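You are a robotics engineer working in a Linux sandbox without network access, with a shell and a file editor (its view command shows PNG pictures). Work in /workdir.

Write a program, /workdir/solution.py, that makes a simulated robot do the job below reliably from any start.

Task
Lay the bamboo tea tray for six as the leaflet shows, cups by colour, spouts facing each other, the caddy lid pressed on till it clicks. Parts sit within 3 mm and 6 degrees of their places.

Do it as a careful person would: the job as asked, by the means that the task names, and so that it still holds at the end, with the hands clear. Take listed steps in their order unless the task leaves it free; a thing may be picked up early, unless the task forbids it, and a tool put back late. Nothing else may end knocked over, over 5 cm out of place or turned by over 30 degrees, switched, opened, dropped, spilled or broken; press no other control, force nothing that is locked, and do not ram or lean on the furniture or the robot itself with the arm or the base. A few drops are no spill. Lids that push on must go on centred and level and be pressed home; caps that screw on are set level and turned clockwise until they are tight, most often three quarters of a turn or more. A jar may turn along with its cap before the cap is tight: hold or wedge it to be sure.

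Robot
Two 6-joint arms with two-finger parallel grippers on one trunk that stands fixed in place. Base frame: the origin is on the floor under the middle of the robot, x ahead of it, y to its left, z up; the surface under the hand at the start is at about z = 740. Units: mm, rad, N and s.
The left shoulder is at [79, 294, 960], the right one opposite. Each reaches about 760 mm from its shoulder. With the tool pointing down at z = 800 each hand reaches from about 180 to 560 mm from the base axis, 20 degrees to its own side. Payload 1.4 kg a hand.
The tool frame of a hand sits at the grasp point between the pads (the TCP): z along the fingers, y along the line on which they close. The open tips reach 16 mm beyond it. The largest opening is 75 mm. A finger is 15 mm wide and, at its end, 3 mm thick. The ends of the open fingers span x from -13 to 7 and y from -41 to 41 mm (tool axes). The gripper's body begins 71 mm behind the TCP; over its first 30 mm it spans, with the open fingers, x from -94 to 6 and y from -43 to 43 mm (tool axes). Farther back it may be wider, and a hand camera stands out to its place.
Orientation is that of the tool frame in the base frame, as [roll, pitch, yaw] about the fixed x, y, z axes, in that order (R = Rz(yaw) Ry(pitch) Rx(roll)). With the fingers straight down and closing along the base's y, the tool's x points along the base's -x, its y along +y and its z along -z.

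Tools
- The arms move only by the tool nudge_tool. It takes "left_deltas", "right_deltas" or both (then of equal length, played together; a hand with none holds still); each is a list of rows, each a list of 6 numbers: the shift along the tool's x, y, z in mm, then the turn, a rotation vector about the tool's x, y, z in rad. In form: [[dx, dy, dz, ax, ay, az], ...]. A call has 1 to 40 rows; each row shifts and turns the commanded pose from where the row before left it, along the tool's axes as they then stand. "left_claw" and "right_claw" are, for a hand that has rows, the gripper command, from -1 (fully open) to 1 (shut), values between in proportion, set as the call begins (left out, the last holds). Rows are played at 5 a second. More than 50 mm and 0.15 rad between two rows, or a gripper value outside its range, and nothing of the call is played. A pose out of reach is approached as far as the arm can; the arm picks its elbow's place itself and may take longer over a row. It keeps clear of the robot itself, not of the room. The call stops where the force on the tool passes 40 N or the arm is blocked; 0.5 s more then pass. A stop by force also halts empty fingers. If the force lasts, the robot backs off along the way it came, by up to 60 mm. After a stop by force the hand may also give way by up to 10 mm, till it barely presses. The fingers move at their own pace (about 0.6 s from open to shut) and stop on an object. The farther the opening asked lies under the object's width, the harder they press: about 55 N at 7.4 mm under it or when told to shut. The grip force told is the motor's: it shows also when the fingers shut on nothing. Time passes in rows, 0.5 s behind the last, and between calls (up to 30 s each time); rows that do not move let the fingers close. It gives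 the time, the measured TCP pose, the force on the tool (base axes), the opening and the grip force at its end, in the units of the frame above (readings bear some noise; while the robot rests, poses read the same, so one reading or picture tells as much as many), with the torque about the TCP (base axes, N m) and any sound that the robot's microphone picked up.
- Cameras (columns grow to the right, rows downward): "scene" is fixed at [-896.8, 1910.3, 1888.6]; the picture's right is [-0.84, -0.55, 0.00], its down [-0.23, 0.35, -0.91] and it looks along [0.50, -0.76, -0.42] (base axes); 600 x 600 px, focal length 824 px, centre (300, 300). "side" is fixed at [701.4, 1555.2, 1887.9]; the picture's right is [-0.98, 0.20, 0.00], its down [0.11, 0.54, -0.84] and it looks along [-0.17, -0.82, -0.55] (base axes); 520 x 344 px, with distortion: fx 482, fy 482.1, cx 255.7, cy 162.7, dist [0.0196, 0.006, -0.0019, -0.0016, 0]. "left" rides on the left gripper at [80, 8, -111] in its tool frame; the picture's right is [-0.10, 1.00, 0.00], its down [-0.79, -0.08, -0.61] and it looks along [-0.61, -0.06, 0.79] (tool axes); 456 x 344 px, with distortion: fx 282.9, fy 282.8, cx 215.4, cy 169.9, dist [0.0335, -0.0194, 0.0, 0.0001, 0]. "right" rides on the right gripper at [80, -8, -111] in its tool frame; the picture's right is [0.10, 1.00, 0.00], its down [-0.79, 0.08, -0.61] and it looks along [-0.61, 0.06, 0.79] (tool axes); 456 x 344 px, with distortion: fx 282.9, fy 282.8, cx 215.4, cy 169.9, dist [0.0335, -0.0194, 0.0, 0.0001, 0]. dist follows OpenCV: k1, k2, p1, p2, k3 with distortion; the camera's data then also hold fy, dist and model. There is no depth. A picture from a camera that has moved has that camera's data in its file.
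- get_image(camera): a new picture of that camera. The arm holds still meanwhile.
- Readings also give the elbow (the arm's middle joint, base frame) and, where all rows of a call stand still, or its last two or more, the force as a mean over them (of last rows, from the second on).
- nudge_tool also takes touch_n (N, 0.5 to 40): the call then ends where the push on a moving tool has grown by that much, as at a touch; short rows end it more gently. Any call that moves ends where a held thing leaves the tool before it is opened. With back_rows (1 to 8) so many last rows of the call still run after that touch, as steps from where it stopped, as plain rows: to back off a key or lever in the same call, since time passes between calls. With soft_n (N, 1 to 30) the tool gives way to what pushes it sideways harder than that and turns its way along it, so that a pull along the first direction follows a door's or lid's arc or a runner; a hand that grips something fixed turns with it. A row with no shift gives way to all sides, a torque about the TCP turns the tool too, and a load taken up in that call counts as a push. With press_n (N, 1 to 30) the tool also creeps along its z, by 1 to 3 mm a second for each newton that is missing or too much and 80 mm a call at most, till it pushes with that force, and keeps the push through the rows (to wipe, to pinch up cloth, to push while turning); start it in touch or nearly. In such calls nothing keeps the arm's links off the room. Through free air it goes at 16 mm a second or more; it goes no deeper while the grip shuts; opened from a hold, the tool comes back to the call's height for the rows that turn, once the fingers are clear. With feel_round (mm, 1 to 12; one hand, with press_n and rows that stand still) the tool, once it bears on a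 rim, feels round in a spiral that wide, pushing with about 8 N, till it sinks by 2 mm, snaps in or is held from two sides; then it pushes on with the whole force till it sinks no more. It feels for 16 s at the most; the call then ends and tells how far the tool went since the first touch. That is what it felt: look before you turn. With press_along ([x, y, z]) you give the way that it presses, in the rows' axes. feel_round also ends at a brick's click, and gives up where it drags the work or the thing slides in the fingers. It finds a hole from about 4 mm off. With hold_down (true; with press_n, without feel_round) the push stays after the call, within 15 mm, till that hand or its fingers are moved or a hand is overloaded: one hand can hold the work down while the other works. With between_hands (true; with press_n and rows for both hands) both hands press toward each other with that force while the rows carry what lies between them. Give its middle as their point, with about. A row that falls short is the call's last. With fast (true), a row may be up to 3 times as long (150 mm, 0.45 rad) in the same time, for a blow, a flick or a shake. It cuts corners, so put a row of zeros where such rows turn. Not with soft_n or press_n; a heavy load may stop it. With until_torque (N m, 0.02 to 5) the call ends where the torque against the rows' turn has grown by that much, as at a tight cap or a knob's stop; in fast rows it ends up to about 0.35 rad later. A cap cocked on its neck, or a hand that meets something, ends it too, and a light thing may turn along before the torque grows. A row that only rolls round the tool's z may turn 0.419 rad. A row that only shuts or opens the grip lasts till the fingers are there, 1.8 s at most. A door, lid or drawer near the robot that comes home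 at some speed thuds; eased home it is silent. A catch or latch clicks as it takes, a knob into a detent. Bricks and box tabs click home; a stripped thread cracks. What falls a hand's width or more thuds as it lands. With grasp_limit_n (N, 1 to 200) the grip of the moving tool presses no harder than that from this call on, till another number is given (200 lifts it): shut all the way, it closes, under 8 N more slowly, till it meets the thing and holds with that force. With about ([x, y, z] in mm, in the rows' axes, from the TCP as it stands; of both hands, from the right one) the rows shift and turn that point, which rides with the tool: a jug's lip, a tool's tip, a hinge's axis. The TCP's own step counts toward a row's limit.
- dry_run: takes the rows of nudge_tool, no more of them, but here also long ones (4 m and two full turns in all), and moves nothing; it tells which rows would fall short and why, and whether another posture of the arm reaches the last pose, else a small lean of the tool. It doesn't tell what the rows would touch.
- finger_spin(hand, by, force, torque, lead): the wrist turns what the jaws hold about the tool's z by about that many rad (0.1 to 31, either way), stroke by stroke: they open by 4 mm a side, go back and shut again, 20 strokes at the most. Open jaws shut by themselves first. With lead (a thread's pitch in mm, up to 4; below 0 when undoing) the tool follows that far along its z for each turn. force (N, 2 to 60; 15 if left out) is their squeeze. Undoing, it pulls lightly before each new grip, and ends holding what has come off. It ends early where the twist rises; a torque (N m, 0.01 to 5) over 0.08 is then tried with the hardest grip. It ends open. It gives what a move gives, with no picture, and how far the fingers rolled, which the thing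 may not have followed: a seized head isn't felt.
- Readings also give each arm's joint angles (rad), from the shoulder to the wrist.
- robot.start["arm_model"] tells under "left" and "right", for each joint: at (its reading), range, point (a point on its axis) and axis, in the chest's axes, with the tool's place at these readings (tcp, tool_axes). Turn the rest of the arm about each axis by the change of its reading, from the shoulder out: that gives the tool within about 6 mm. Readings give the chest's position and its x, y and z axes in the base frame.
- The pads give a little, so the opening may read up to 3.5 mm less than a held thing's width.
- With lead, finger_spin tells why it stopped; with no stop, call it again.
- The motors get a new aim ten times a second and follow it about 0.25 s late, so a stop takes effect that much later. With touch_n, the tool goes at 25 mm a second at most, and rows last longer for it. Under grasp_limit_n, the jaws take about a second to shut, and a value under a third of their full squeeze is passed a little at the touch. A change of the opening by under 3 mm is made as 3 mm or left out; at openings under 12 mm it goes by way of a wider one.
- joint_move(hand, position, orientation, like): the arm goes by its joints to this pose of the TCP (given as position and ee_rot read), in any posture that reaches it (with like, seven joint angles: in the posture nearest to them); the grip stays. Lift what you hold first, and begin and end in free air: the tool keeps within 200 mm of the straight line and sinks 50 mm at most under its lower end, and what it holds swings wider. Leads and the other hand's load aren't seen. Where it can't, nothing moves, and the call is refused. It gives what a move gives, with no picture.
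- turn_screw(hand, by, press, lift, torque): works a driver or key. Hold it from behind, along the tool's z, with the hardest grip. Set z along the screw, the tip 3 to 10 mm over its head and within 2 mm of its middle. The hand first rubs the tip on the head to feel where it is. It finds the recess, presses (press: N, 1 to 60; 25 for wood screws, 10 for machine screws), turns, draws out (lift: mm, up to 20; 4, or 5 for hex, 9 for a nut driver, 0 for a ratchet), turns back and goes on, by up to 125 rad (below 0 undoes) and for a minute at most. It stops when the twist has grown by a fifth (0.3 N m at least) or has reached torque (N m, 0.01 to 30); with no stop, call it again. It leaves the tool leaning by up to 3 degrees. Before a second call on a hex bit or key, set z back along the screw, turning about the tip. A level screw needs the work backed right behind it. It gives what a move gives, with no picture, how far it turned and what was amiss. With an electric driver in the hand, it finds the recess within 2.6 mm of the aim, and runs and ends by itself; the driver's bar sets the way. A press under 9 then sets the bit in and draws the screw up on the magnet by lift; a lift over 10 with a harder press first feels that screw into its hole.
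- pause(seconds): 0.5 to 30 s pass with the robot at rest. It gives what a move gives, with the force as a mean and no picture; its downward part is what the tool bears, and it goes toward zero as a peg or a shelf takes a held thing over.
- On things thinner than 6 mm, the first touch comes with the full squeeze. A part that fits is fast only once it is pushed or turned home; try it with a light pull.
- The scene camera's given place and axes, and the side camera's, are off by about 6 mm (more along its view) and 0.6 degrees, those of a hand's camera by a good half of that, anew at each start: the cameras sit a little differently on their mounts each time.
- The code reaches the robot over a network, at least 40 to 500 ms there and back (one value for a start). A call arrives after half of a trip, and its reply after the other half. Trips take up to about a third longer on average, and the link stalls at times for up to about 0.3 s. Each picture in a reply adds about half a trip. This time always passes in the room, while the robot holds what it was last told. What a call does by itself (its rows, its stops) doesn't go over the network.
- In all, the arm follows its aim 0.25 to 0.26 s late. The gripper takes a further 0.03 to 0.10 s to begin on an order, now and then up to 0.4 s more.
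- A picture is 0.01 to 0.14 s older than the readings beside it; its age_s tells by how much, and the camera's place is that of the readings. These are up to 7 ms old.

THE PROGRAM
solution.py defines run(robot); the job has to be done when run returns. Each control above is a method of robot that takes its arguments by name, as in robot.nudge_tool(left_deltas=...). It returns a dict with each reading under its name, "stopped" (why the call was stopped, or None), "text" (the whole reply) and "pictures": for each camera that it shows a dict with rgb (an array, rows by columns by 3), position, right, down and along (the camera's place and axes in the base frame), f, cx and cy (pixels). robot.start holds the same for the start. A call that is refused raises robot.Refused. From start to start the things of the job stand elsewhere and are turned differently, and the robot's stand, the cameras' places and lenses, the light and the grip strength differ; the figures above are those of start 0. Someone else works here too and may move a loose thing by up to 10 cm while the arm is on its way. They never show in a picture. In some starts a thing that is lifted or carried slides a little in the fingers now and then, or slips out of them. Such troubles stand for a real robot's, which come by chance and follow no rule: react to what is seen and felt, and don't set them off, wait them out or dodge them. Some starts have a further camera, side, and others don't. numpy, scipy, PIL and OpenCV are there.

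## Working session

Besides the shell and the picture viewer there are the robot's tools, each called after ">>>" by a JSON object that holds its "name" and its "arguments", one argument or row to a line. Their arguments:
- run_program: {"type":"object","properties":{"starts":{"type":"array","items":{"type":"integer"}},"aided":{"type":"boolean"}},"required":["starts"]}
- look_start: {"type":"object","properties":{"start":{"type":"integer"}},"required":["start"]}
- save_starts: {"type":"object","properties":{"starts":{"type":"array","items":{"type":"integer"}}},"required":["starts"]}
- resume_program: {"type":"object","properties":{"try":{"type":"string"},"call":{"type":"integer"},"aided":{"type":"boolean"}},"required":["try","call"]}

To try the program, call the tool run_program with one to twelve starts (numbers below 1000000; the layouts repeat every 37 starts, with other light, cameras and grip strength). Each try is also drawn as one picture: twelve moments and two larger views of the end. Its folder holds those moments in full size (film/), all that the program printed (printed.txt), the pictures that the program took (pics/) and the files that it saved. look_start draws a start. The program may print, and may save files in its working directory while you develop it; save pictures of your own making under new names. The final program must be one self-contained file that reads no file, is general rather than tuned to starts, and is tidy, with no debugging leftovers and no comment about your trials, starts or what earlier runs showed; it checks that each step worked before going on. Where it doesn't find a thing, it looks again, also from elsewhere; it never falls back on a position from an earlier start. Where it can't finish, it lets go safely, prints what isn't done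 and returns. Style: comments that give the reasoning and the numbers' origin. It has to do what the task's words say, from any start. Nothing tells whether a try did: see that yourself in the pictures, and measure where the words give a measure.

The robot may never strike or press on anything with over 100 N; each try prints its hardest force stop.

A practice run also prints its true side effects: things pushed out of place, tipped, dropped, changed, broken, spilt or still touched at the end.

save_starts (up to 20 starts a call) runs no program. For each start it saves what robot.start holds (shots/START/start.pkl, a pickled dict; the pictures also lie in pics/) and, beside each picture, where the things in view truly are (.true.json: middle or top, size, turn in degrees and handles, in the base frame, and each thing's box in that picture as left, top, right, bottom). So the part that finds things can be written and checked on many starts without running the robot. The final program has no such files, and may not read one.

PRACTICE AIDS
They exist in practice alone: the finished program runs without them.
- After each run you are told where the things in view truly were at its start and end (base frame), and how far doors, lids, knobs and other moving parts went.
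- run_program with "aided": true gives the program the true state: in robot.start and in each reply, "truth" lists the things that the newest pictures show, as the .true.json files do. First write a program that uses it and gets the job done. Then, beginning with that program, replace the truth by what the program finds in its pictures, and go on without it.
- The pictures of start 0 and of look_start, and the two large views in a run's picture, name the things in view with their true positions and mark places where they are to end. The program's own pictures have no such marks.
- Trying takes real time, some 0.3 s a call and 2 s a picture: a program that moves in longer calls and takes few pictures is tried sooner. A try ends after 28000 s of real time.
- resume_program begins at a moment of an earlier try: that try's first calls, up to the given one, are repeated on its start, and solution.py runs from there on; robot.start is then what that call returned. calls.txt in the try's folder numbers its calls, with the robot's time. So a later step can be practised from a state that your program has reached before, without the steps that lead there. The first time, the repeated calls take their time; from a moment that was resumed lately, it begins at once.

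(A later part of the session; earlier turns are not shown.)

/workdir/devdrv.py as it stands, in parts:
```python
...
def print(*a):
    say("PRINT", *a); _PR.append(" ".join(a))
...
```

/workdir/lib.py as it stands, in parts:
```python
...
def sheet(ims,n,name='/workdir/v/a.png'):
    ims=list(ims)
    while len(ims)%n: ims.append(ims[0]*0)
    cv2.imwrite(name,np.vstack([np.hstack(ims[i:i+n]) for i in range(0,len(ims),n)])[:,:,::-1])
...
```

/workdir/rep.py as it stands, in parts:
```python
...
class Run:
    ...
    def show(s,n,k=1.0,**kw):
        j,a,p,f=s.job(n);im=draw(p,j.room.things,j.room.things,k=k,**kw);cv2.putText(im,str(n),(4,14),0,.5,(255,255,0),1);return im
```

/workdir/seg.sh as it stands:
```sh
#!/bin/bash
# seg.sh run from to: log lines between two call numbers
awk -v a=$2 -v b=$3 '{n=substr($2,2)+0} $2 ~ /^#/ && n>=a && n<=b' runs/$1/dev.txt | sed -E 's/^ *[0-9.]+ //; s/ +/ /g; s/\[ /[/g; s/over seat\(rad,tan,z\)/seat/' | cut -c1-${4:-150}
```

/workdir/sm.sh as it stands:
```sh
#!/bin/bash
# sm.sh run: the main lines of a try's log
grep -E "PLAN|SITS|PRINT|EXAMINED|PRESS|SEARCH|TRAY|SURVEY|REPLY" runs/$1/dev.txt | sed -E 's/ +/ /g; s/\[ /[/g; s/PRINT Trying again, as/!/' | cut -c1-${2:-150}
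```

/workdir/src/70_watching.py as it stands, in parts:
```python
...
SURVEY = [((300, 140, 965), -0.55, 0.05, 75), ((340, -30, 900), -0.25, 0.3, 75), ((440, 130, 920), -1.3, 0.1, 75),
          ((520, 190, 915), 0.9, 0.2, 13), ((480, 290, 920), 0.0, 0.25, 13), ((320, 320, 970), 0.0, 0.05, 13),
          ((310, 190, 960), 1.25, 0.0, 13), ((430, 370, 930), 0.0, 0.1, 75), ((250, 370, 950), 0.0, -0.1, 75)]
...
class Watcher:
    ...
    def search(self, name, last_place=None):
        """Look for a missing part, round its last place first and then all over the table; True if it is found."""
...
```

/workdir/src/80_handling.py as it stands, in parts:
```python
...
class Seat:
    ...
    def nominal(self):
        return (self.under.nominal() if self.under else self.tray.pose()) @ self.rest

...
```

>>> {"name": "run_program", "arguments": {
  "starts": [12,13,14,15,16,17]
}}

```text
start 12: the program ran to its end; ended at 2698 s after 1185 calls; force stops 0; side effects: none; picture: runs/028_start12/film.png
truly, at the start (base frame, mm): bamboo tea tray middle [475.0, -55.0, 759.0], turned -90.0 degrees; cup stand middle [595.0, 150.0, 748.0], turned 68.0 degrees; green tea cup middle [445.0, -380.0, 758.0], turned 96.0 degrees; cup stand middle [365.0, -260.0, 748.0], turned -95.0 degrees; white tea cup middle [454.0, 240.0, 758.0], turned -84.0 degrees; cup stand middle [488.0, 167.0, 748.0], turned -89.0 degrees; blue tea cup middle [519.0, -365.0, 758.0], turned -77.0 degrees; cup stand middle [453.0, -261.0, 748.0], turned -88.0 degrees; blue tea cup middle [664.0, 309.0, 758.0], turned -12.0 degrees; cup stand middle [528.0, 251.0, 748.0], turned -99.0 degrees; green tea cup middle [368.0, -354.0, 758.0], turned -90.0 degrees; cup stand middle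 [534.0, -267.0, 748.0], turned -109.0 degrees; white tea cup middle [344.0, 172.0, 758.0], turned 177.0 degrees; clay teapot middle [443.0, 336.0, 771.0], turned 7.0 degrees; tea infuser middle [323.0, 249.0, 762.0], turned 128.0 degrees; teapot lid middle [754.0, 234.0, 755.0], turned -17.0 degrees
truly, at the end (base frame, mm): bamboo tea tray middle [475.0, -55.0, 759.0], turned -90.0 degrees; cup stand middle [666.0, 225.0, 748.0], turned -28.0 degrees; green tea cup middle [461.0, 38.0, 786.0], turned 142.0 degrees; cup stand middle [365.0, -260.0, 748.0], turned -95.0 degrees; white tea cup middle [454.0, 240.0, 758.0], turned -84.0 degrees; cup stand middle [461.0, 38.0, 764.0], turned -75.0 degrees; blue tea cup middle [519.0, -365.0, 758.0], turned -77.0 degrees; cup stand middle [453.0, -261.0, 748.0], turned -88.0 degrees; blue tea cup middle [664.0, 309.0, 758.0], turned -12.0 degrees; cup stand middle [528.0, 251.0, 748.0], turned -99.0 degrees; green tea cup middle [368.0, -354.0, 758.0], turned -90.0 degrees; cup stand middle [534.0, -267.0, 748.0], turned -109.0 degrees; white tea cup middle [344.0, 172.0, 758.0], turned 177.0 degrees; clay teapot middle [557.0, 31.0, 787.0], turned -91.0 degrees; tea infuser middle [557.0, 27.0, 798.0], turned 134.0 degrees; teapot lid middle [557.0, 27.0, 829.0], turned -47.0 degrees
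t=2698 troubles 8 ['Not done: pitcher, strainer.']

start 13: the program ran to its end; ended at 1043 s after 451 calls; force stops 0; side effects: none; picture: runs/028_start13/film.png
truly, at the start (base frame, mm): bamboo tea tray middle [348.0, 2.0, 759.0], turned -90.0 degrees; cup stand middle [314.0, 207.0, 748.0], turned -14.0 degrees; green tea cup middle [352.0, -279.0, 758.0], turned -174.0 degrees; cup stand middle [240.0, -235.0, 748.0], turned -80.0 degrees; white tea cup middle [235.0, 315.0, 758.0], turned 106.0 degrees; cup stand middle [428.0, 318.0, 748.0], turned -175.0 degrees; blue tea cup middle [434.0, -350.0, 758.0], turned 167.0 degrees; cup stand middle [336.0, -195.0, 748.0], turned 5.0 degrees; blue tea cup middle [348.0, 301.0, 758.0], turned -65.0 degrees; cup stand middle [543.0, 371.0, 748.0], turned -7.0 degrees; green tea cup middle [231.0, -319.0, 758.0], turned -98.0 degrees; cup stand middle [430.0, -220.0, 748.0], turned -82.0 degrees; white tea cup middle [229.0, 222.0, 758.0], turned 99.0 degrees; clay teapot middle [347.0, 414.0, 771.0], turned 173.0 degrees; tea infuser middle [409.0, 208.0, 762.0], turned -121.0 degrees; teapot lid middle [486.0, 206.0, 755.0], turned -81.0 degrees
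truly, at the end (base frame, mm): bamboo tea tray middle [348.0, 2.0, 759.0], turned -90.0 degrees; cup stand middle [314.0, 207.0, 748.0], turned -14.0 degrees; green tea cup middle [333.0, 93.0, 786.0], turned -97.0 degrees; cup stand middle [240.0, -235.0, 748.0], turned -80.0 degrees; white tea cup middle [235.0, 315.0, 758.0], turned 106.0 degrees; cup stand middle [428.0, 318.0, 748.0], turned -175.0 degrees; blue tea cup middle [434.0, -350.0, 758.0], turned 167.0 degrees; cup stand middle [343.0, -167.0, 756.0], turned 9.0 degrees; blue tea cup middle [348.0, 301.0, 758.0], turned -65.0 degrees; cup stand middle [543.0, 371.0, 748.0], turned -7.0 degrees; green tea cup middle [231.0, -319.0, 758.0], turned -98.0 degrees; cup stand middle [333.0, 93.0, 764.0], turned 9.0 degrees; white tea cup middle [229.0, 222.0, 758.0], turned 99.0 degrees; clay teapot middle [461.0, 118.0, 792.0], turned -169.0 degrees; tea infuser middle [448.0, 188.0, 762.0], turned -162.0 degrees; teapot lid middle [486.0, 206.0, 755.0], turned -81.0 degrees
t=1042 troubles 8 ['Not done: teapot, infuser, teapot lid, strainer, caddy lid.']

start 14: the program ran to its end; ended at 1011 s after 458 calls; force stops 0; side effects: none; picture: runs/028_start14/film.png
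truly, at the start (base frame, mm): bamboo tea tray middle [400.0, 10.0, 759.0], turned -89.0 degrees; cup stand middle [316.0, 229.0, 748.0], turned -81.0 degrees; green tea cup middle [347.0, -339.0, 758.0], turned -1.0 degrees; cup stand middle [320.0, -196.0, 748.0], turned -83.0 degrees; white tea cup middle [398.0, 300.0, 758.0], turned -78.0 degrees; cup stand middle [402.0, 215.0, 748.0], turned -86.0 degrees; blue tea cup middle [474.0, -283.0, 758.0], turned -143.0 degrees; cup stand middle [441.0, -193.0, 748.0], turned -98.0 degrees; blue tea cup middle [608.0, 377.0, 758.0], turned 142.0 degrees; cup stand middle [483.0, 207.0, 748.0], turned -90.0 degrees; green tea cup middle [245.0, -294.0, 758.0], turned 30.0 degrees; cup stand middle [393.0, -425.0, 748.0], turned 50.0 degrees; white tea cup middle [285.0, 312.0, 758.0], turned -107.0 degrees; clay teapot middle [383.0, 400.0, 771.0], turned -4.0 degrees; tea infuser middle [270.0, 409.0, 762.0], turned -110.0 degrees; teapot lid middle [586.0, 238.0, 755.0], turned -129.0 degrees
truly, at the end (base frame, mm): bamboo tea tray middle [400.0, 10.0, 759.0], turned -89.0 degrees; cup stand middle [384.0, 101.0, 764.0], turned -74.0 degrees; green tea cup middle [401.0, -246.0, 762.0], turned 68.0 degrees; cup stand middle [320.0, -196.0, 748.0], turned -83.0 degrees; white tea cup middle [398.0, 300.0, 758.0], turned -77.0 degrees; cup stand middle [409.0, 235.0, 748.0], turned -87.0 degrees; blue tea cup middle [474.0, -283.0, 758.0], turned -142.0 degrees; cup stand middle [441.0, -191.0, 748.0], turned -99.0 degrees; blue tea cup middle [608.0, 377.0, 758.0], turned 142.0 degrees; cup stand middle [483.0, 207.0, 748.0], turned -90.0 degrees; green tea cup middle [245.0, -294.0, 758.0], turned 30.0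 degrees; cup stand middle [393.0, -425.0, 748.0], turned 50.0 degrees; white tea cup middle [285.0, 312.0, 758.0], turned -107.0 degrees; clay teapot middle [482.0, 97.0, 787.0], turned -89.0 degrees; tea infuser middle [481.0, 94.0, 798.0], turned -177.0 degrees; teapot lid middle [481.0, 94.0, 829.0], turned -176.0 degrees
t=1011 troubles 8 ['Not done: strainer, brush, green cup.']

start 15: the program ran to its end; ended at 1426 s after 618 calls; force stops 0; side effects: tea brush on the floor; picture: runs/028_start15/film.png
truly, at the start (base frame, mm): bamboo tea tray middle [427.0, -49.0, 759.0], turned -86.0 degrees; cup stand middle [318.0, 172.0, 748.0], turned -103.0 degrees; green tea cup middle [388.0, -367.0, 758.0], turned -91.0 degrees; cup stand middle [271.0, -276.0, 748.0], turned 14.0 degrees; white tea cup middle [386.0, 266.0, 758.0], turned 154.0 degrees; cup stand middle [398.0, 163.0, 748.0], turned -85.0 degrees; blue tea cup middle [481.0, -322.0, 758.0], turned -85.0 degrees; cup stand middle [402.0, -290.0, 748.0], turned 1.0 degrees; blue tea cup middle [478.0, 283.0, 758.0], turned -108.0 degrees; cup stand middle [483.0, 157.0, 748.0], turned -90.0 degrees; green tea cup middle [296.0, -372.0, 758.0], turned -83.0 degrees; cup stand middle [409.0, -439.0, 748.0], turned 0.0 degrees; white tea cup middle [291.0, 263.0, 758.0], turned -100.0 degrees; clay teapot middle [485.0, 365.0, 771.0], turned -1.0 degrees; tea infuser middle [338.0, 370.0, 762.0], turned -79.0 degrees; teapot lid middle [555.0, 180.0, 755.0], turned -99.0 degrees
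truly, at the end (base frame, mm): bamboo tea tray middle [427.0, -49.0, 759.0], turned -86.0 degrees; cup stand middle [406.0, 41.0, 764.0], turned 0.0 degrees; green tea cup middle [406.0, 42.0, 786.0], turned -66.0 degrees; cup stand middle [271.0, -276.0, 748.0], turned 14.0 degrees; white tea cup middle [386.0, 266.0, 758.0], turned 154.0 degrees; cup stand middle [398.0, 163.0, 748.0], turned -85.0 degrees; blue tea cup middle [481.0, -322.0, 758.0], turned -85.0 degrees; cup stand middle [402.0, -290.0, 748.0], turned 1.0 degrees; blue tea cup middle [476.0, 284.0, 758.0], turned -114.0 degrees; cup stand middle [483.0, 157.0, 748.0], turned -90.0 degrees; green tea cup middle [296.0, -372.0, 758.0], turned -83.0 degrees; cup stand middle [409.0, -439.0, 748.0], turned 0.0 degrees; white tea cup middle [291.0, 263.0, 758.0], turned -100.0 degrees; clay teapot middle [502.0, 42.0, 787.0], turned -86.0 degrees; tea infuser middle [502.0, 39.0, 798.0], turned 177.0 degrees; teapot lid middle [502.0, 39.0, 829.0], turned -127.0 degrees
t=1426 troubles 13 ['Not done: strainer, brush.']

start 16: the program ran to its end; ended at 1531 s after 644 calls; force stops 0; side effects: none; picture: runs/028_start16/film.png
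truly, at the start (base frame, mm): bamboo tea tray middle [459.0, -26.0, 759.0], turned 0.0 degrees; cup stand middle [353.0, 166.0, 748.0], turned -92.0 degrees; green tea cup middle [429.0, -252.0, 758.0], turned -69.0 degrees; cup stand middle [325.0, -221.0, 748.0], turned 138.0 degrees; white tea cup middle [492.0, 175.0, 758.0], turned -70.0 degrees; cup stand middle [675.0, 368.0, 748.0], turned -8.0 degrees; blue tea cup middle [557.0, -347.0, 758.0], turned -52.0 degrees; cup stand middle [651.0, -461.0, 748.0], turned -132.0 degrees; blue tea cup middle [467.0, 280.0, 758.0], turned -83.0 degrees; cup stand middle [710.0, 205.0, 748.0], turned 83.0 degrees; green tea cup middle [373.0, -337.0, 758.0], turned 180.0 degrees; cup stand middle [512.0, -249.0, 748.0], turned -88.0 degrees; white tea cup middle [339.0, 246.0, 758.0], turned -103.0 degrees; clay teapot middle [460.0, 356.0, 771.0], turned -2.0 degrees; tea infuser middle [337.0, 365.0, 762.0], turned -151.0 degrees; teapot lid middle [616.0, 154.0, 755.0], turned -90.0 degrees
truly, at the end (base frame, mm): bamboo tea tray middle [459.0, -26.0, 759.0], turned 0.0 degrees; cup stand middle [367.0, -40.0, 764.0], turned -139.0 degrees; green tea cup middle [432.0, -245.0, 758.0], turned -67.0 degrees; cup stand middle [325.0, -221.0, 748.0], turned 138.0 degrees; white tea cup middle [492.0, 175.0, 758.0], turned -70.0 degrees; cup stand middle [675.0, 368.0, 748.0], turned -8.0 degrees; blue tea cup middle [566.0, -356.0, 758.0], turned 173.0 degrees; cup stand middle [651.0, -461.0, 748.0], turned -132.0 degrees; blue tea cup middle [467.0, 280.0, 758.0], turned -83.0 degrees; cup stand middle [710.0, 205.0, 748.0], turned 83.0 degrees; green tea cup middle [368.0, -41.0, 786.0], turned -113.0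 degrees; cup stand middle [512.0, -249.0, 748.0], turned -88.0 degrees; white tea cup middle [339.0, 246.0, 758.0], turned -103.0 degrees; clay teapot middle [372.0, 56.0, 787.0], turned 0.0 degrees; tea infuser middle [375.0, 56.0, 798.0], turned 123.0 degrees; teapot lid middle [374.0, 55.0, 829.0], turned -115.0 degrees
t=1531 troubles 11 ['Not done: brush.']

start 17: the program ran to its end; ended at 1387 s after 597 calls; force stops 0; side effects: none; picture: runs/028_start17/film.png
truly, at the start (base frame, mm): bamboo tea tray middle [492.0, -109.0, 759.0], turned -89.0 degrees; cup stand middle [335.0, 136.0, 748.0], turned -93.0 degrees; green tea cup middle [467.0, -404.0, 758.0], turned -90.0 degrees; cup stand middle [358.0, -325.0, 748.0], turned 89.0 degrees; white tea cup middle [433.0, 185.0, 758.0], turned -22.0 degrees; cup stand middle [474.0, 95.0, 748.0], turned -73.0 degrees; blue tea cup middle [548.0, -448.0, 758.0], turned -80.0 degrees; cup stand middle [440.0, -315.0, 748.0], turned -84.0 degrees; blue tea cup middle [521.0, 181.0, 758.0], turned 15.0 degrees; cup stand middle [627.0, 298.0, 748.0], turned -76.0 degrees; green tea cup middle [378.0, -415.0, 758.0], turned 93.0 degrees; cup stand middle [693.0, -531.0, 748.0], turned -9.0 degrees; white tea cup middle [350.0, 233.0, 758.0], turned 102.0 degrees; clay teapot middle [475.0, 290.0, 771.0], turned 15.0 degrees; tea infuser middle [343.0, 315.0, 762.0], turned -109.0 degrees; teapot lid middle [604.0, 115.0, 755.0], turned -75.0 degrees
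truly, at the end (base frame, mm): bamboo tea tray middle [492.0, -109.0, 759.0], turned -89.0 degrees; cup stand middle [335.0, 136.0, 748.0], turned -93.0 degrees; green tea cup middle [467.0, -404.0, 758.0], turned -90.0 degrees; cup stand middle [358.0, -325.0, 748.0], turned 89.0 degrees; white tea cup middle [433.0, 185.0, 758.0], turned -22.0 degrees; cup stand middle [476.0, -17.0, 764.0], turned -41.0 degrees; blue tea cup middle [548.0, -448.0, 758.0], turned -80.0 degrees; cup stand middle [434.0, -316.0, 748.0], turned -79.0 degrees; blue tea cup middle [521.0, 181.0, 758.0], turned 15.0 degrees; cup stand middle [591.0, 171.0, 755.0], turned -109.0 degrees; green tea cup middle [476.0, -17.0, 786.0], turned 131.0 degrees; cup stand middle [693.0, -531.0, 748.0], turned -9.0 degrees; white tea cup middle [350.0, 233.0, 758.0], turned 102.0 degrees; clay teapot middle [573.0, -22.0, 787.0], turned -90.0 degrees; tea infuser middle [573.0, -24.0, 798.0], turned -50.0 degrees; teapot lid middle [574.0, -25.0, 829.0], turned -90.0 degrees
t=1387 troubles 13 ['Not done: pitcher, strainer, caddy lid, brush.']
```

```bash
cd /workdir; for s in 12 13 14; do echo == $s; ./sm.sh 028_start$s 125 | grep -vE "REPLY|SURVEY" | sed -E 's/^ ?[0-9.]+ //; s/nominal.*hops/hops/; s/(\.[0-9])([] ])/\2/g' | awk '!(/SEARCH /)' | head -75; done
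```

```text
== 12
#41 PLAN teapot [446 336 740. ] left cost 1 tilt 0.50 
#51 DROP PRINT teapot [546 136 817]
#53 ! the teapot slipped out of the fingers.
#65 EXAMINED teapot True [556. 138. 739] -> [555 137 740. ] lean 0
#65 EXAMINED teapot True [561. 86 762] -> [555 137 740. ] lean 0
#65 PLAN teapot [555 137 740. ] left cost 2 tilt 0.50 
#67 ! the stand is not where it was.
#79 EXAMINED stand True [667 225. 755] -> [668. 225. 755] lean 179
#79 EXAMINED stand True [595 149 740] -> [668. 225. 755] lean 179
#79 PLAN teapot [555 137 740. ] left cost 2 tilt 0.50 
#111 SITS teapot True [0 0 -0. ] hops 5 dips 1
#111 PLAN infuser [323 250. 739] left cost 1 tilt 0.50 
#237 SITS infuser False [2. 1 8] hops 20 dips 7
#243 EXAMINED infuser True [559. 27 784. ] -> [557 26 775] lean 0
#243 PLAN teapot lid [755 233 740. ] left cost 7 tilt 0.94 
#252 DROP PRINT teapot lid [750 230 822]
#254 ! the teapot lid slipped out of the fingers.
#260 EXAMINED teapot lid True [750 226 739] -> [752 226 740. ] lean 0
#260 EXAMINED teapot lid True [731 192 740] -> [752 226 740. ] lean 0
#260 PLAN teapot lid [752 226 740. ] left cost 12 tilt 0.94 
#292 SITS teapot lid True [-0 1 0] hops 4 dips 1
#292 PLAN teapot lid [558 27 814] left cost 102 tilt 0.50 via [480. 320. 740.] lean 0.00 
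#312 PLAN infuser [559 25 775] left cost 1 tilt 0.50 
#342 SITS infuser True [1 0 1. ] hops 2 dips 1
#342 PLAN teapot lid [480 318. 740. ] left cost 1 tilt 0.50 
#344 ! the teapot lid is not where it was.
#356 EXAMINED teapot lid True [411 345 740] -> [413. 345 740. ] lean 0
#356 EXAMINED teapot lid True [480 318. 740. ] -> [413. 345 740. ] lean 0
#356 PLAN teapot lid [413. 345 740. ] left cost 1 tilt 0.50 
#387 SITS teapot lid True [-0 0 0] hops 5 dips 1
#387 PLAN pitcher [663 -478 740] right cost 7 tilt 0.78 via [418 -100 761] lean 0.00 
#390 ! the pitcher has been moved.
#390 PLAN pitcher [663 -478 740. ] right cost 7 tilt 0.78 via [418 -100 761] lean 0.00 
#400 DROP PRINT pitcher [631 -307 827]
#402 ! the pitcher slipped out of the fingers.
#412 EXAMINED pitcher True [607 -349 765] -> [606 -349 766] lean 90
#412 EXAMINED pitcher True [603 -242 740] -> [606 -349 766] lean 90
#412 PLAN pitcher [606 -349 766] right cost 12 tilt 0.55 RIGHTING
#422 PLAN pitcher [610. -347 824. ] held right cost 12 via [640. -420. 740.] lean 1.45 
#439 EXAMINED caddy True [610 -295 740] -> [604 -293 740. ] lean 0
#443 EXAMINED pitcher True [614 -420 764] -> [614 -419 766] lean 89
#443 PLAN pitcher [614 -419 766] right cost 11 tilt 0.47 RIGHTING
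#453 PLAN pitcher [608 -420 812] held right cost 12 via [640. -420. 740.] lean 1.45 
#466 EXAMINED pitcher True [610 -420 762] -> [613 -419 765] lean 89
#466 PLAN pitcher [613 -419 765] right cost 11 tilt 0.47 RIGHTING
#475 PLAN pitcher [611 -418 811] held right cost 12 via [640. -420. 740.] lean 1.45 
#487 EXAMINED pitcher True [608 -419 763] -> [613 -420 765] lean 88
#487 PLAN pitcher [613 -420 765] right cost 11 tilt 0.47 RIGHTING
#499 PLAN pitcher [611 -420 811. ] held right cost 12 via [640. -420. 740.] lean 1.45 
#512 EXAMINED pitcher True [610 -420 762] -> [615. -420 765] lean 88
#512 PLAN pitcher [615. -420 765] right cost 11 tilt 0.47 RIGHTING
#524 PLAN pitcher [612 -422. 809] held right cost 12 via [640. -420. 740.] lean 1.45 
#538 EXAMINED pitcher True [609 -421 762] -> [613 -422 765] lean 88
#538 PLAN pitcher [613 -422 765] right cost 11 tilt 0.47 RIGHTING
#549 PLAN pitcher [610 -422 809] held right cost 12 via [640. -420. 740.] lean 1.45 
#561 EXAMINED pitcher True [608 -420 762] -> [615 -418 766] lean 90
#561 PLAN caddy [604 -294. 740. ] right cost 0 tilt 0.30 
#596 SITS caddy True [0 0 0] hops 7 dips 1
#596 PLAN caddy lid [683 -311 740. ] right cost 2 tilt 0.60 
#607 DROP PRINT caddy lid [681 -313 834]
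#609 ! the caddy lid slipped out of the fingers.
#615 EXAMINED caddy lid True [682 -313 740] -> [680 -313 740. ] lean 0
#615 PLAN caddy lid [680 -313 740. ] right cost 2 tilt 0.60 
#639 SITS caddy lid True [0 -0. -0] hops 2 dips 1
#652 PRESS True
#652 PLAN brush [611 230 745] left cost 2 tilt 0.40 via [419 -100 761] lean 0.00 
#665 DROP PRINT brush [558 128 861]
#667 ! the brush slipped out of the fingers.
#673 EXAMINED brush False [521 74 762. ] -> [603 212 745] lean 42
#685 EXAMINED brush True [557 127 739] -> [557 128 740. ] lean 0
#685 EXAMINED brush True [611 230 745] -> [557 128 740. ] lean 0
#685 SEARCHED True {}
#685 PLAN brush [557 128 740. ] right cost 3 tilt 0.78 
#767 SITS brush True [0 -0 0] hops 12 dips 5
#767 PLAN stand [489. 167 740] left cost 0 tilt 0.20 
== 13
#41 PLAN teapot [344 415 739] left cost 1 tilt 0.10 
#52 DROP PRINT teapot [414 192 818]
#54 ! the teapot slipped out of the fingers.
#66 EXAMINED teapot True [452 148 791] -> [452 148 791] lean 90
#66 EXAMINED teapot True [424 144 762] -> [452 148 791] lean 90
#66 PLAN teapot [452 148 791] left cost inf tilt -0.80 RIGHTING
#66 PLAN pitcher [324 -383 739] right cost 1 tilt 0.20 
#93 SITS pitcher True [-0 -0. 0] hops 2 dips 1
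#100 EXAMINED infuser False [408 207 740. ] -> [408 207 740. ] lean 0
#108 EXAMINED infuser False [449. 184. 740.] -> [449. 184. 740.] lean 0
#121 EXAMINED infuser True [424 -37 808] -> [465 -19 770] lean 45
#121 EXAMINED infuser True [413. 7. 762.] -> [465 -19 770] lean 45
#121 SEARCHED True {}
#121 PLAN infuser [465 -19 770] left cost inf tilt -0.80 RIGHTING
#121 PLAN caddy [528 -202 740] right cost 0 tilt 0.10 
#132 DROP PRINT caddy [484. -142 788]
#134 ! the caddy slipped out of the fingers.
#146 EXAMINED caddy True [483 -142 766] -> [483 -142 766] lean 0
#146 EXAMINED caddy True [456. -117 762] -> [483 -142 766] lean 0
#146 PLAN caddy [483 -142 766] right cost 0 tilt 0.20 
#148 ! the infuser is not where it was.
#154 EXAMINED infuser True [464 -19 771] -> [461 -21 769] lean 39
#154 PLAN caddy [483. -142. 766] right cost 0 tilt 0.20 
#179 SITS caddy True [-0. -0 0] hops 2 dips 1
#185 EXAMINED infuser False [460 -22 769] -> [461 -22 769] lean 39
#194 EXAMINED infuser False [449. 220. 740.] -> [449. 220. 740.] lean 0
#200 EXAMINED infuser False [437. 181. 740.] -> [437. 181. 740.] lean 0
#213 EXAMINED infuser True [426 -53 806] -> [464 -19 771] lean 44
#213 EXAMINED infuser True [446. 10. 762.] -> [464 -19 771] lean 44
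#213 SEARCHED True {}
#213 PLAN caddy lid [581 -330. 740] right cost 0 tilt 0.30 
#215 ! the caddy lid is not where it was.
#225 EXAMINED caddy lid True [650 -338 754] -> [649 -338. 753] lean 180
#225 EXAMINED caddy lid True [581 -330. 740] -> [649 -338. 753] lean 180
#225 PLAN caddy lid [649 -338. 753] None cost inf RIGHTING
#225 PLAN brush [509 295. 745] left cost 0 tilt 0.30 
#238 DROP PRINT brush [524. 171. 851]
#240 ! the brush slipped out of the fingers.
#246 EXAMINED brush False [512 97 740. ] -> [413. 146 748. ] lean 44
#258 EXAMINED brush True [454 174 804] -> [368 160 774] lean 84
#258 EXAMINED brush True [509 294 745. ] -> [368 160 774] lean 84
#258 SEARCHED True {}
#258 PLAN brush [368 160 774] right cost 7 tilt 0.85 RIGHTING
#261 ! the brush is not where it was.
#268 EXAMINED brush False [368 160 774] -> [368 160 774] lean 84
#274 EXAMINED brush False [509 295 745] -> [423 197 796] lean 130
#288 EXAMINED brush True [528 170. 738] -> [527 170. 740. ] lean 0
#288 EXAMINED brush True [461. 286. 740.] -> [527 170. 740. ] lean 0
#288 SEARCHED True {}
#288 PLAN brush [527 170. 740. ] left cost 0 tilt 0.30 
#318 SITS brush True [-0 -0 0] hops 2 dips 1
#318 PLAN stand [336 -196 740] right cost 0 tilt 0.20 
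#327 DROP PRINT stand [337 -195 835]
#329 ! the stand slipped out of the fingers.
#341 EXAMINED stand True [342 -163 748] -> [342 -163 748] lean 31
#341 EXAMINED stand True [338 -195. 740] -> [342 -163 748] lean 31
#341 PLAN stand [429 -220 740] right cost 0 tilt 0.10 
#367 SITS stand True [0 0 0] hops 3 dips 1
#367 PLAN green cup [351 -279 739] right cost 0 tilt 0.20 
#375 DROP PRINT green cup [388 -207 861]
#377 ! the green cup slipped out of the fingers.
#389 EXAMINED green cup True [392 -207 738] -> [393. -206 740. ] lean 0
#389 EXAMINED green cup True [404 -140 762. ] -> [393. -206 740. ] lean 0
#389 PLAN green cup [393. -206 740. ] right cost 0 tilt 0.20 
#413 SITS green cup True [-0 0 0] hops 2 dips 1
#423 PLAN teapot [452. 147 791] left cost inf tilt -0.80 RIGHTING
#423 PLAN infuser [463 -19 770] left cost inf tilt -0.80 RIGHTING
#423 PLAN caddy lid [650 -338 754] None cost inf RIGHTING
#433 PLAN teapot [451 147 791] left cost inf tilt -0.80 RIGHTING
#433 PLAN infuser [463 -19 770] left cost inf tilt -0.80 RIGHTING
#433 PLAN caddy lid [650 -338 754] None cost inf RIGHTING
#449 EXAMINED infuser True [463 -19 770] -> [458 -21 770] lean 38
#451 PRINT Not done: teapot, infuser, teapot lid, strainer, caddy lid.
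== 14
#41 PLAN teapot [385 399 740] left cost 0 tilt 0.20 
#51 DROP PRINT teapot [457 293 856]
#53 ! the teapot slipped out of the fingers.
#65 EXAMINED teapot True [464. 292 740] -> [464 292 740. ] lean 0
#65 EXAMINED teapot True [477 244 740] -> [464 292 740. ] lean 0
#65 PLAN teapot [464 292 740. ] left cost 0 tilt 0.10 
#97 SITS teapot True [-0 0 0] hops 4 dips 1
#97 PLAN infuser [269 408 739] left cost 0 tilt 0.10 
#130 SITS infuser False [1 -0 1] hops 2 dips 1
#136 EXAMINED infuser True [480 93 776] -> [480 93 776] lean 0
#136 PLAN teapot lid [586 237 740] left cost 0 tilt 0.30 
#144 DROP PRINT teapot lid [586 234 848]
#146 ! the teapot lid slipped out of the fingers.
#158 EXAMINED teapot lid True [584 229 740] -> [585 229 740. ] lean 0
#158 EXAMINED teapot lid True [571 201 740] -> [585 229 740. ] lean 0
#158 PLAN teapot lid [585 229 740. ] left cost 0 tilt 0.30 
#186 SITS teapot lid True [-0 0 0] hops 3 dips 1
#186 PLAN pitcher [532 -394 740. ] right cost 1 tilt 0.30 
#215 SITS pitcher True [-0 -0 0] hops 3 dips 1
#215 PLAN strainer [268 -412 739] right cost 1 tilt 0.40 
#223 DROP PRINT strainer [444 -239 874]
#225 ! the strainer slipped out of the fingers.
#237 EXAMINED strainer True [426 -244. 776] -> [426 -244 778] lean 134
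#237 EXAMINED strainer True [462 -197 757] -> [426 -244 778] lean 134
#237 PLAN strainer [426 -244 778] None cost inf RIGHTING
#237 PLAN caddy [523 -196 740] right cost 0 tilt 0.10 
#262 SITS caddy True [0 -0 0] hops 2 dips 1
#262 PLAN caddy lid [630 -379 740. ] right cost 1 tilt 0.40 
#271 DROP PRINT caddy lid [610 -271 846]
#273 ! the caddy lid slipped out of the fingers.
#285 EXAMINED caddy lid True [625 -261 739] -> [625 -261. 740. ] lean 0
#285 EXAMINED caddy lid True [586 -212 740] -> [625 -261. 740. ] lean 0
#285 PLAN caddy lid [625 -261. 740. ] right cost 0 tilt 0.40 
#305 SITS caddy lid True [-0 -0 0] hops 1 dips 1
#319 PRESS True
#319 PLAN brush [495 276 745] left cost 1 tilt 0.40 
#322 ! the brush is not where it was.
#328 EXAMINED brush False [495 276 745] -> [383 226 745. ] lean 5
#340 EXAMINED brush False [532 155 762] -> [534 154 760] lean 89
#340 EXAMINED brush False [495 276. 745] -> [534 154 760] lean 89
#354 EXAMINED brush True [528 161 763] -> [529 160 760] lean 84
#354 EXAMINED brush True [539. 151. 740.] -> [529 160 760] lean 84
#354 SEARCHED True {}
#354 PLAN brush [529 160 760] left cost inf tilt -0.80 RIGHTING
#354 PLAN stand [401 214 740] left cost 0 tilt 0.20 
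#356 ! the brush stand is not where it was.
#362 EXAMINED brush stand True [495 276 740] -> [504 270 740. ] lean 0
#362 PLAN stand [401 213 740] left cost 0 tilt 0.20 
#370 DROP PRINT stand [402 214 796]
#372 ! the stand slipped out of the fingers.
#378 EXAMINED stand True [400 210 740] -> [408 234 740. ] lean 0
#378 PLAN stand [316. 228 740] left cost 0 tilt 0.20 
#403 SITS stand True [0 -0 0] hops 3 dips 1
#403 PLAN green cup [346 -340 739] right cost 0 tilt 0.30 
#412 DROP PRINT green cup [417 -252 847]
#414 ! the green cup slipped out of the fingers.
#426 EXAMINED green cup True [418. -252 759] -> [418 -252. 759] lean 82
#426 EXAMINED green cup True [444 -182 755] -> [418 -252. 759] lean 82
#426 PLAN strainer [426 -245 778] None cost inf RIGHTING
#436 PLAN strainer [426 -245 778] None cost inf RIGHTING
#436 PLAN brush [529 160 760] left cost inf tilt -0.80 RIGHTING
#436 PLAN strainer [426 -245 778] None cost inf RIGHTING
#446 PLAN strainer [426 -245 778] None cost inf RIGHTING
#446 PLAN brush [529. 160 760] left cost inf tilt -0.80 RIGHTING
#446 PLAN strainer [426 -245 778] None cost inf RIGHTING
#458 PRINT Not done: strainer, brush, green cup.
```

```bash
cd /workdir && cat > sm2.sh <<'E'
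#!/bin/bash
./sm.sh $1 125 | grep -vE "REPLY|SURVEY|SEARCH|slipped out" | sed -E 's/^ ?[0-9.]+ //; s/nominal.*hops/hops/; s/([0-9])\.[0-9]?([] ])/\1\2/g; s/DROP PRINT/DROP/; s/EXAMINED/EX/' | awk '{if($2=="EX" && $1==p && q) next; p=$1; q=($2=="EX"); print}'
E
chmod +x sm2.sh; for s in 15 16 17; do echo == $s; ./sm2.sh 028_start$s | grep -vE "SITS .* True|PLAN .* tilt [-0-9.]+ $" | head -45; done;  echo == 12; ./sm2.sh 028_start12 | awk '{n=substr($1,2)+0} n>767' | grep -vE "SITS .* True|PLAN .* tilt [-0-9.]+ $"| head -12
```

```text
== 15
#51 DROP teapot [521 235 851]
#65 EX teapot True [529 229 740] -> [529 229 740 ] lean 0
#67 ! the teapot lid is not where it was.
#73 EX teapot lid True [555 180 740] -> [557 176 740 ] lean 0
#142 DROP teapot lid [558 174 817]
#150 EX teapot lid True [559 174 740 ] -> [558 173 740 ] lean 0
#209 ! the strainer has been moved.
#217 DROP strainer [301 -465 848]
#225 EX strainer True [323 -451 740] -> [338 -454 761] lean 171
#225 PLAN strainer [338 -454 761] None cost inf RIGHTING
#234 DROP caddy [556 -196 787]
#236 ! the right arm was stopped.
#236 PLAN caddy [539 -162 788 ] held right cost 6 tilt -0.30 via [374 -99 761] lean 0.00 
#242 ! something is in the way of the caddy.
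#242 PLAN caddy [368 -106 793] held right cost 6 tilt -0.30 via [367 -7 761] lean 0.00 
#247 ! something is in the way of the caddy.
#247 PLAN caddy [362 -9 798] held right cost 6 tilt -0.30 via [449 -1 761] lean 0.00 
#252 ! something is in the way of the caddy.
#252 PLAN caddy [448 -6 806] held right cost 6 tilt -0.30 via [455 -93 762 ] lean 0.00 
#293 PLAN caddy lid [590 -344 740 ] right cost 8 tilt 0.30 via [367 -8 761] lean 0.00 
#334 ! the caddy is not where it was.
#341 EX caddy True [535 -156 756] -> [536 -156 756] lean 0
#368 PRESS True
#368 PLAN brush [574 260 745] left cost 2 tilt 0.20 via [260 120 740] lean 0.00 
#380 DROP brush [284 115 791]
#388 EX brush False [257 121 740] -> [257 121 740] lean 1
#394 EX brush False [574 259 745] -> [574 259 745] lean 0
#408 EX brush False [356 99 764] -> [357 96 761] lean 90
#414 EX brush False [449 148 740] -> [449 148 740] lean 0
#420 EX brush False [287 85 762] -> [287 85 762] lean 0
#426 EX brush False [527 247 740] -> [527 247 740] lean 0
#432 EX brush False [491 247 740] -> [491 247 740] lean 0
#442 EX brush False [479 190 740] -> [479 190 740] lean 0
#449 EX brush False [308 -206 762] -> [308 -206 762] lean 0
#455 EX brush False [296 -170 740] -> [296 -170 740] lean 0
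#471 EX brush True [297 -208 770] -> [300 -209 763 ] lean 91
#471 PLAN brush [300 -209 763 ] left cost inf tilt -0.80 RIGHTING
#481 DROP stand [395 61 800]
#489 EX stand True [405 41 762] -> [403 56 761] lean 16
#500 ! the stand has shifted in the fingers.
#500 PLAN stand [404 40 850 ] held left cost 1 tilt -0.30 via [367 -7 761] lean 0.00 
#517 EX brush True [300 -209 763 ] -> [301 -211 758 ] lean 88
#590 EX brush True [301 -211 758 ] -> [301 -211 757] lean 88
#590 PLAN strainer [338 -454 761] None cost inf RIGHTING
#590 PLAN brush [301 -211 757] left cost inf tilt -0.80 RIGHTING
== 16
#146 DROP pitcher [536 -351 832]
#160 EX pitcher True [490 -398 767] -> [490 -398 766] lean 89
#160 PLAN pitcher [490 -398 766] right cost 10 tilt -0.20 RIGHTING
#172 PLAN pitcher [490 -398 811 ] held right cost 5 via [460 -400 740] lean -1.45 
#187 EX pitcher True [486 -388 768] -> [481 -390 766] lean 89
#187 PLAN pitcher [481 -390 766] right cost 11 tilt 0.32 RIGHTING
#189 ! the blue cup is not where it was.
#195 EX blue cup True [556 -347 739] -> [566 -356 740 ] lean 0
#195 PLAN pitcher [481 -390 766] right cost 11 tilt 0.25 RIGHTING
#205 PLAN pitcher [480 -390 810] held right cost 11 via [460 -400 740] lean -1.45 
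#220 EX pitcher True [486 -410 764] -> [482 -409 766] lean 89
#220 PLAN pitcher [482 -409 766] right cost 11 tilt 0.32 RIGHTING
#230 PLAN pitcher [479 -409 810] held right cost 13 tilt -0.30 via [411 -81 762 ] lean -0.26 
#238 ! something is in the way of the pitcher.
#238 PLAN pitcher [411 -86 811] held right cost 18 tilt -0.30 via [412 -80 761] lean -0.26 
#257 EX pitcher True [412 -86 771 ] -> [407 -93 762 ] lean 0
#275 EX pitcher True [408 -94 762] -> [408 -89 762 ] lean 0
#293 EX pitcher True [408 -90 762] -> [411 -87 763] lean 4
#344 PLAN caddy [612 -221 740] right cost 3 tilt 0.40 via [411 0 762 ] lean 0.00 
#346 ! the caddy is not where it was.
#358 EX caddy True [615 -291 740] -> [615 -291 740 ] lean 0
#358 PLAN caddy [615 -291 740 ] right cost 3 tilt 0.40 via [412 0 761] lean 0.00 
#367 DROP caddy [449 -27 799]
#381 EX caddy True [443 -27 762] -> [444 -27 762] lean 0
#413 PLAN caddy lid [640 -369 740 ] right cost 3 tilt 0.50 via [503 -82 762 ] lean 0.00 
#423 DROP caddy lid [637 -344 800]
#437 EX caddy lid True [639 -343 740] -> [639 -343 740 ] lean 0
#437 PLAN caddy lid [639 -343 740 ] right cost 3 tilt 0.50 via [503 -82 761] lean 0.00 
#493 PRESS True
#505 DROP brush [591 203 851]
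#519 EX brush True [626 191 747] -> [626 191 747] lean 87
#519 PLAN brush [626 191 747] left cost inf tilt -0.80 RIGHTING
#528 DROP stand [355 159 871 ]
#542 EX stand True [366 164 740] -> [367 164 740 ] lean 0
#575 DROP green cup [429 -247 799]
#589 EX green cup True [432 -245 738] -> [432 -245 740 ] lean 0
#622 PLAN brush [626 192 747 ] left cost inf tilt -0.80 RIGHTING
#632 PLAN brush [626 192 747] left cost inf tilt -0.80 RIGHTING
#644 PRINT Not done: brush.
== 17
#76 DROP infuser [363 303 855]
#90 EX infuser True [340 288 739] -> [341 288 740 ] lean 0
#180 DROP pitcher [555 -336 831]
#194 EX pitcher True [524 -323 767] -> [524 -324 767 ] lean 89
#194 PLAN pitcher [524 -324 767 ] right cost 17 tilt 0.40 RIGHTING
#196 ! the stand is not where it was.
#202 EX stand True [440 -315 740] -> [434 -315 740 ] lean 0
#202 PLAN pitcher [524 -323 767] left cost inf tilt -0.80 RIGHTING
#204 ! the stand is not where it was.
#206 EX stand True [689 -529 740 ] -> [691 -530 740 ] lean 0
#217 DROP caddy [575 -331 813 ]
#231 EX caddy True [606 -336 761] -> [606 -336 761] lean 90
#231 PLAN caddy [606 -336 761] right cost 11 tilt 0.47 RIGHTING
#241 PLAN caddy [608 -337 811] held right cost 11 via [600 -360 740] lean 1.45 
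#255 EX blue cup True [548 -447 739] -> [549 -448 740 ] lean 0
#261 EX caddy True [581 -336 762] -> [576 -340 762] lean 90
#261 PLAN caddy [576 -340 762] right cost 10 tilt 0.47 RIGHTING
#271 PLAN caddy [575 -340 808] held right cost 7 via [320 -220 740] lean 1.45 
#286 EX caddy True [294 -232 760] -> [287 -233 762] lean 90
#286 PLAN caddy [287 -233 762] right cost 6 tilt -0.43 RIGHTING
#295 PLAN caddy [291 -233 807] held right cost 19 tilt -0.30 via [437 -155 762 ] lean 0.00 
#314 EX caddy True [434 -157 759] -> [425 -159 762 ] lean 0
#326 ! the tray is not where it was.
#329 TRAY [-1 2 -0] -0.2
#335 ! the tray is not where it was.
#338 TRAY [0 0 -0 ] 0.1
#344 ! the tray is not where it was.
#347 TRAY [0 0 -0 ] 0.1
#387 DROP caddy lid [659 -282 868]
#401 EX caddy lid True [615 -282 740 ] -> [616 -283 740 ] lean 0
#401 PLAN caddy lid [616 -283 740 ] None cost inf RIGHTING
#401 PLAN brush [596 205 745] left cost 2 tilt 0.40 via [435 -63 761] lean 0.00 
#413 DROP brush [590 179 801]
#427 EX brush True [592 173 745] -> [591 173 746] lean 87
#427 PLAN brush [591 173 746] left cost inf tilt -0.80 RIGHTING
#436 DROP stand [600 174 831]
#450 EX stand True [591 175 748] -> [592 175 747] lean 25
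#452 ! the brush is not where it was.
#464 EX brush True [538 133 749] -> [540 136 747] lean 95
#522 PLAN pitcher [524 -323 766] left cost inf tilt -0.80 RIGHTING
#564 ! the caddy lid is not where it was.
#564 PLAN caddy lid [595 -220 879] held right cost 4 tilt -0.30 via [435 -153 761] lean 0.26 
#579 EX caddy lid True [433 -156 765] -> [429 -157 774] lean 179
#579 PLAN caddy lid [429 -157 774] None cost inf RIGHTING
#579 PLAN brush [540 136 747] left cost inf tilt -0.80 RIGHTING
== 12
#822 PLAN pitcher [615 -418 767] right cost 11 tilt 0.47 RIGHTING
#833 PLAN pitcher [614 -420 812] held right cost 12 via [620 -380 740] lean 1.45 
#845 EX pitcher True [590 -380 765] -> [593 -380 766] lean 89
#845 PLAN pitcher [593 -380 766] right cost 11 tilt 0.40 RIGHTING
#854 PLAN pitcher [595 -381 811] held right cost 11 via [620 -380 740] lean 1.45 
#868 EX pitcher True [590 -381 763] -> [594 -381 766] lean 89
#868 PLAN pitcher [594 -381 766] right cost 11 tilt 0.40 RIGHTING
#880 PLAN pitcher [590 -381 808] held right cost 11 via [620 -380 740] lean 1.45 
#895 EX pitcher True [589 -379 764] -> [593 -380 766] lean 89
#895 PLAN pitcher [593 -380 766] right cost 11 tilt 0.40 RIGHTING
#906 PLAN pitcher [591 -381 809] held right cost 11 via [620 -380 740] lean 1.45 
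#920 EX pitcher True [591 -380 764] -> [595 -381 766] lean 89
```

```bash
cd /workdir && grep -l "held thing left" runs/*/dev.txt | tr '\n' ' '; echo; for s in 12 13 14 15 16 17; do echo $s $(grep -c "DROP" runs/028_start$s/dev.txt) $(grep -c "slipped out" runs/028_start$s/dev.txt) $(grep -c "held thing left" runs/028_start$s/dev.txt); done; ./sm2.sh 020_start4 | tail -8; ./seg.sh 020_start4 132 139 140; ./seg.sh 026_start4 83 86 140; cat > g8.py <<'E'
import re,glob,numpy as np
# big in-hand changes seen at looks: natural slides
for f in sorted(glob.glob('runs/02[068]_start*/dev.txt')+glob.glob('runs/019_start*/dev.txt')):
    o=[]
    for l in open(f):
        m=re.search(r'#(\d+) .*held\[(.*?)\]\[(.*?)\]',l)
        if m:
            a=np.array(m.group(2).split(),float);b=np.array(m.group(3).split(),float)
            if abs(a[2])>3 or np.linalg.norm(b)>7:o.append('#%s z%.0f r%.0f'%(m.group(1),a[2],np.linalg.norm(b)))
    print(f[5:16],o[:9])
E
python3 g8.py
```

```text
runs/015_start1/dev.txt runs/015_start2/dev.txt runs/015_start7/dev.txt runs/020_start4/dev.txt runs/026_start4/dev.txt runs/028_start16/dev.txt 
12 5 5 0
13 5 5 0
14 6 6 0
15 6 5 0
16 6 8 2
17 6 6 0
#41 PLAN teapot [368 409 739] left cost 1 tilt 0.40 
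#74 SITS teapot True [-0 0 0] hops 4 dips 2
#74 PLAN infuser [455 303 739] left cost 1 tilt 0.40 
#105 SITS infuser True [1 0 0] hops 3 dips 1
#105 PLAN teapot lid [552 239 740 ] left cost 0 tilt 0.40 
#128 SITS teapot lid True [-0 -1 0] hops 1 dips 1
#128 PLAN pitcher [717 -261 739] right cost 5 tilt 0.78 via [407 55 761] lean 0.00 
#132 move 9 err [-1.3 -0.3 -1.9] turn 6
#133 move 4 err [-0.4 -0.3 -0.4] turn 5
#134 move 3 err [-0.1 -0.3 -0.2] turn 3
#135 move 2 err [-0.3 -0.4 -0.5] turn 5
#135 lower -0.3
#136 grip 0 -> 53.0 force [1. 0.4 1. ]
#137 move 7 err [-5.6 -0.8 -9.2] turn 29
#138 REPLY stopped in row 9 (right hand): the held thing left the tool; the commanded pose is now the measured one []
#138 move 17 err [0. 0. 0.] turn 0
#139 grip 0 -> 2.7 force [-2.2 -1. -0.6]
#139 PRINT Trying again, as the pitcher slipped out of the fingers.
#83 grip 0 -> 47.3 force [-1.1 0.8 2.3]
#84 move 7 sh 0.42 steer err [-0.2 -1.2 -0.9] turn 10
#85 REPLY stopped in row 13 (left hand): the held thing left the tool; the commanded pose is now the measured one ['heard: thud']
#85 move 17 sh 0.74 steer err [0. 0. 0.] turn 0
#86 grip 0 -> 0.0 force [2.4 -0.7 0.1]
#86 PRINT Trying again, as the infuser slipped out of the fingers.
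019_start0/ []
019_start1/ ['#410 z4 r4']
019_start2/ []
019_start3/ ['#439 z8 r0']
020_start10 []
020_start11 []
020_start4/ ['#52 z3 r2']
020_start5/ []
020_start6/ []
020_start7/ []
020_start8/ []
020_start9/ []
026_start10 []
026_start11 []
026_start4/ ['#256 z-4 r2', '#263 z6 r1', '#464 z3 r7', '#497 z-1 r9', '#511 z-7 r0']
026_start5/ ['#621 z-1 r8']
026_start6/ []
026_start7/ ['#126 z6 r1', '#254 z7 r3']
026_start8/ ['#251 z7 r0']
026_start9/ []
028_start12 ['#322 z4 r1', '#424 z3 r8', '#764 z-7 r14']
028_start13 []
028_start14 ['#249 z5 r2']
028_start15 ['#238 z-3 r0', '#249 z10 r1', '#254 z17 r3', '#333 z-0 r9']
028_start16 ['#86 z3 r1']
028_start17 ['#555 z1 r14', '#558 z-2 r14', '#566 z3 r15']
```

```bash
cd /workdir && for r in 028_start16 015_start1 015_start2 015_start7; do echo == $r; grep -B7 -A2 "held thing left" runs/$r/dev.txt | sed -E 's/^ *[0-9.]+ //; s/ +/ /g' | grep -vE "step err|tool\[" | cut -c1-140 | head -20; done; ./sm2.sh 028_start16 | awk '{n=substr($1,2)+0} n>238 && n<345'
```

```text
== 028_start16
#261 move 12 sh 1.04 hop err [-0.2 2.1 -0.4] turn 6
#262 move 11 sh 1.05 hop err [1.2 0.1 0.3] turn 5
#265 lower -0.9
#266 grip 0 -> 53.0 force [-1.6 3. 0.7]
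#267 REPLY stopped in row 6 (left hand): the held thing left the tool; the commanded pose is now the measured one []
#267 move 7 sh 1.07 steer err [0. 0. 0.] turn 0
#268 grip 0 -> 0.0 force [ 0.3 -0.4 0.3]
--
#279 move 11 sh 1.01 hop err [-1.3 0.4 -5.2] turn 9
#280 move 12 sh 1.01 hop err [-0.7 0. -2.6] turn 7
#283 lower -0.1
#284 grip 0 -> 53.0 force [-2. 1.3 0.4]
#285 REPLY stopped in row 7 (left hand): the held thing left the tool; the commanded pose is now the measured one []
#285 move 7 sh 1.01 steer err [0. 0. 0.] turn 0
#286 grip 0 -> 0.0 force [ 0.6 -1.1 -0.5]
== 015_start1
#84 move 10 err [ 0.9 -1.5 2.9] turn 8 
#86 move 3 err [-0.6 -0.9 0.2] turn 4 
#87 move 3 err [ 0.7 -0.1 0.5] turn 8 
#88 move 2 err [ 0. 0.2 -0.5] turn 6 
#89 grip 0 -> 14.0 force [-0.2 0.5 1.6]
#90 move 7 err [-2.3 0.9 -2.3] turn 4 
#91 REPLY stopped in row 7 (left hand): the held thing left the tool; the commanded pose is now the measured one []
#91 move 9 err [0. 0. 0.] turn 0 
#92 grip 0 -> 0.0 force [-0.5 -0.3 0. ]
--
#551 PLAN stand [486.1 351.9 740. ] left cost 0.4 tilt 0.00 
#552 move 12 err [ 1.1 -1.3 -1. ] turn 21 
#554 move 3 err [-0.5 1.1 -1.7] turn 9 
#555 move 3 err [-1.1 1.2 -1.5] turn 12 
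#556 move 2 err [1.4 1.4 0. ] turn 6 
#557 grip 0 -> 53.8 force [1.6 0.2 1.8]
#558 REPLY stopped in row 7 (left hand): the held thing left the tool; the commanded pose is now the measured one []
#558 move 7 err [0. 0. 0.] turn 0 
#559 grip 0 -> 13.8 force [ 1.1 0.4 -0.2]
--
== 015_start2
#127 move 18 err [-0.2 -0.3 0.1] turn 7 
#129 move 3 err [ 0.9 -0.2 0.1] turn 7 
#130 move 3 err [-0.8 0. -1.1] turn 5 
#131 move 2 err [-0.4 0.5 -1.5] turn 9 
#132 grip 0 -> 53.0 force [0.8 0.1 1.4]
#133 move 7 err [-3.8 1.2 -2.9] turn 12 
#134 REPLY stopped in row 6 (right hand): the held thing left the tool; the commanded pose is now the measured one ['heard: thud']
#134 move 33 err [0. 0. 0.] turn 0 
#135 grip 0 -> 0.0 force [-0.9 0.7 -0.1]
== 015_start7
#432 move 18 err [-0.4 0.7 3.4] turn 11 
#433 move 8 err [ 0.9 -0.7 1.2] turn 9 
#435 move 3 err [-1.3 -1.4 -1.4] turn 10 
#436 move 3 err [-0.5 -0.9 0.2] turn 9 
#437 move 2 err [-1.7 -0.6 -0.2] turn 8 
#438 grip 0 -> 49.0 force [-0.9 -0.2 3.6]
#439 REPLY stopped in row 6 (left hand): the held thing left the tool; the commanded pose is now the measured one []
#439 move 7 err [0. 0. 0.] turn 0 
#440 grip 0 -> 17.3 force [-0.2 0.1 0.4]
#257 EX pitcher True [412 -86 771 ] -> [407 -93 762 ] lean 0
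#257 PLAN pitcher [407 -93 762 ] left cost 3 tilt 0.30 
#275 EX pitcher True [408 -94 762] -> [408 -89 762 ] lean 0
#275 PLAN pitcher [408 -89 762 ] left cost 3 tilt 0.30 
#293 EX pitcher True [408 -90 762] -> [411 -87 763] lean 4
#293 PLAN pitcher [411 -87 763] left cost 3 tilt 0.30 
#322 SITS pitcher True [0 0 -0 ] hops 2 dips 1
#322 PLAN strainer [350 -431 740 ] right cost 1 tilt 0.40 
#344 SITS strainer True [-0 0 -1 ] hops 1 dips 1
#344 PLAN caddy [612 -221 740] right cost 3 tilt 0.40 via [411 0 762 ] lean 0.00 
```

```bash
cd /workdir && cat > g9.py <<'E'
from rep import *
import sys
r=Run(sys.argv[1]);ims=[r.show(int(n),k=0.88) for n in sys.argv[2:]]
sheet(ims,3)
E
rm -f v/a.png; python3 g9.py 028_start14 322 324 326 330 354 358; ./seg.sh 028_start14 319 324 150
```

```text
#319 move 7 sh 0.88 steer err [-0.4 -1.1 1.2] turn 4
#319 PRESS True
#319 PLAN brush [495.6 276.5 745.1] left cost 1.3 tilt 0.40 
#320 move 14 sh -0.15 steer err [-3.1 0. 2.5] turn 7
#321 move 15 sh 0.45 steer err [0.4 -1.3 2.3] turn 12
#322 look tool[-0.1 0. 0.6] focus[0. 0. 0.] sup 25/79 tray 32/35 ['brush']
#322 PRINT Trying again, as the brush is not where it was.
#323 move 6 sh 0.41 steer err [0. -1.6 1. ] turn 6
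#324 look tool[-0.4 -0.6 -1. ] tray 43/48 
```

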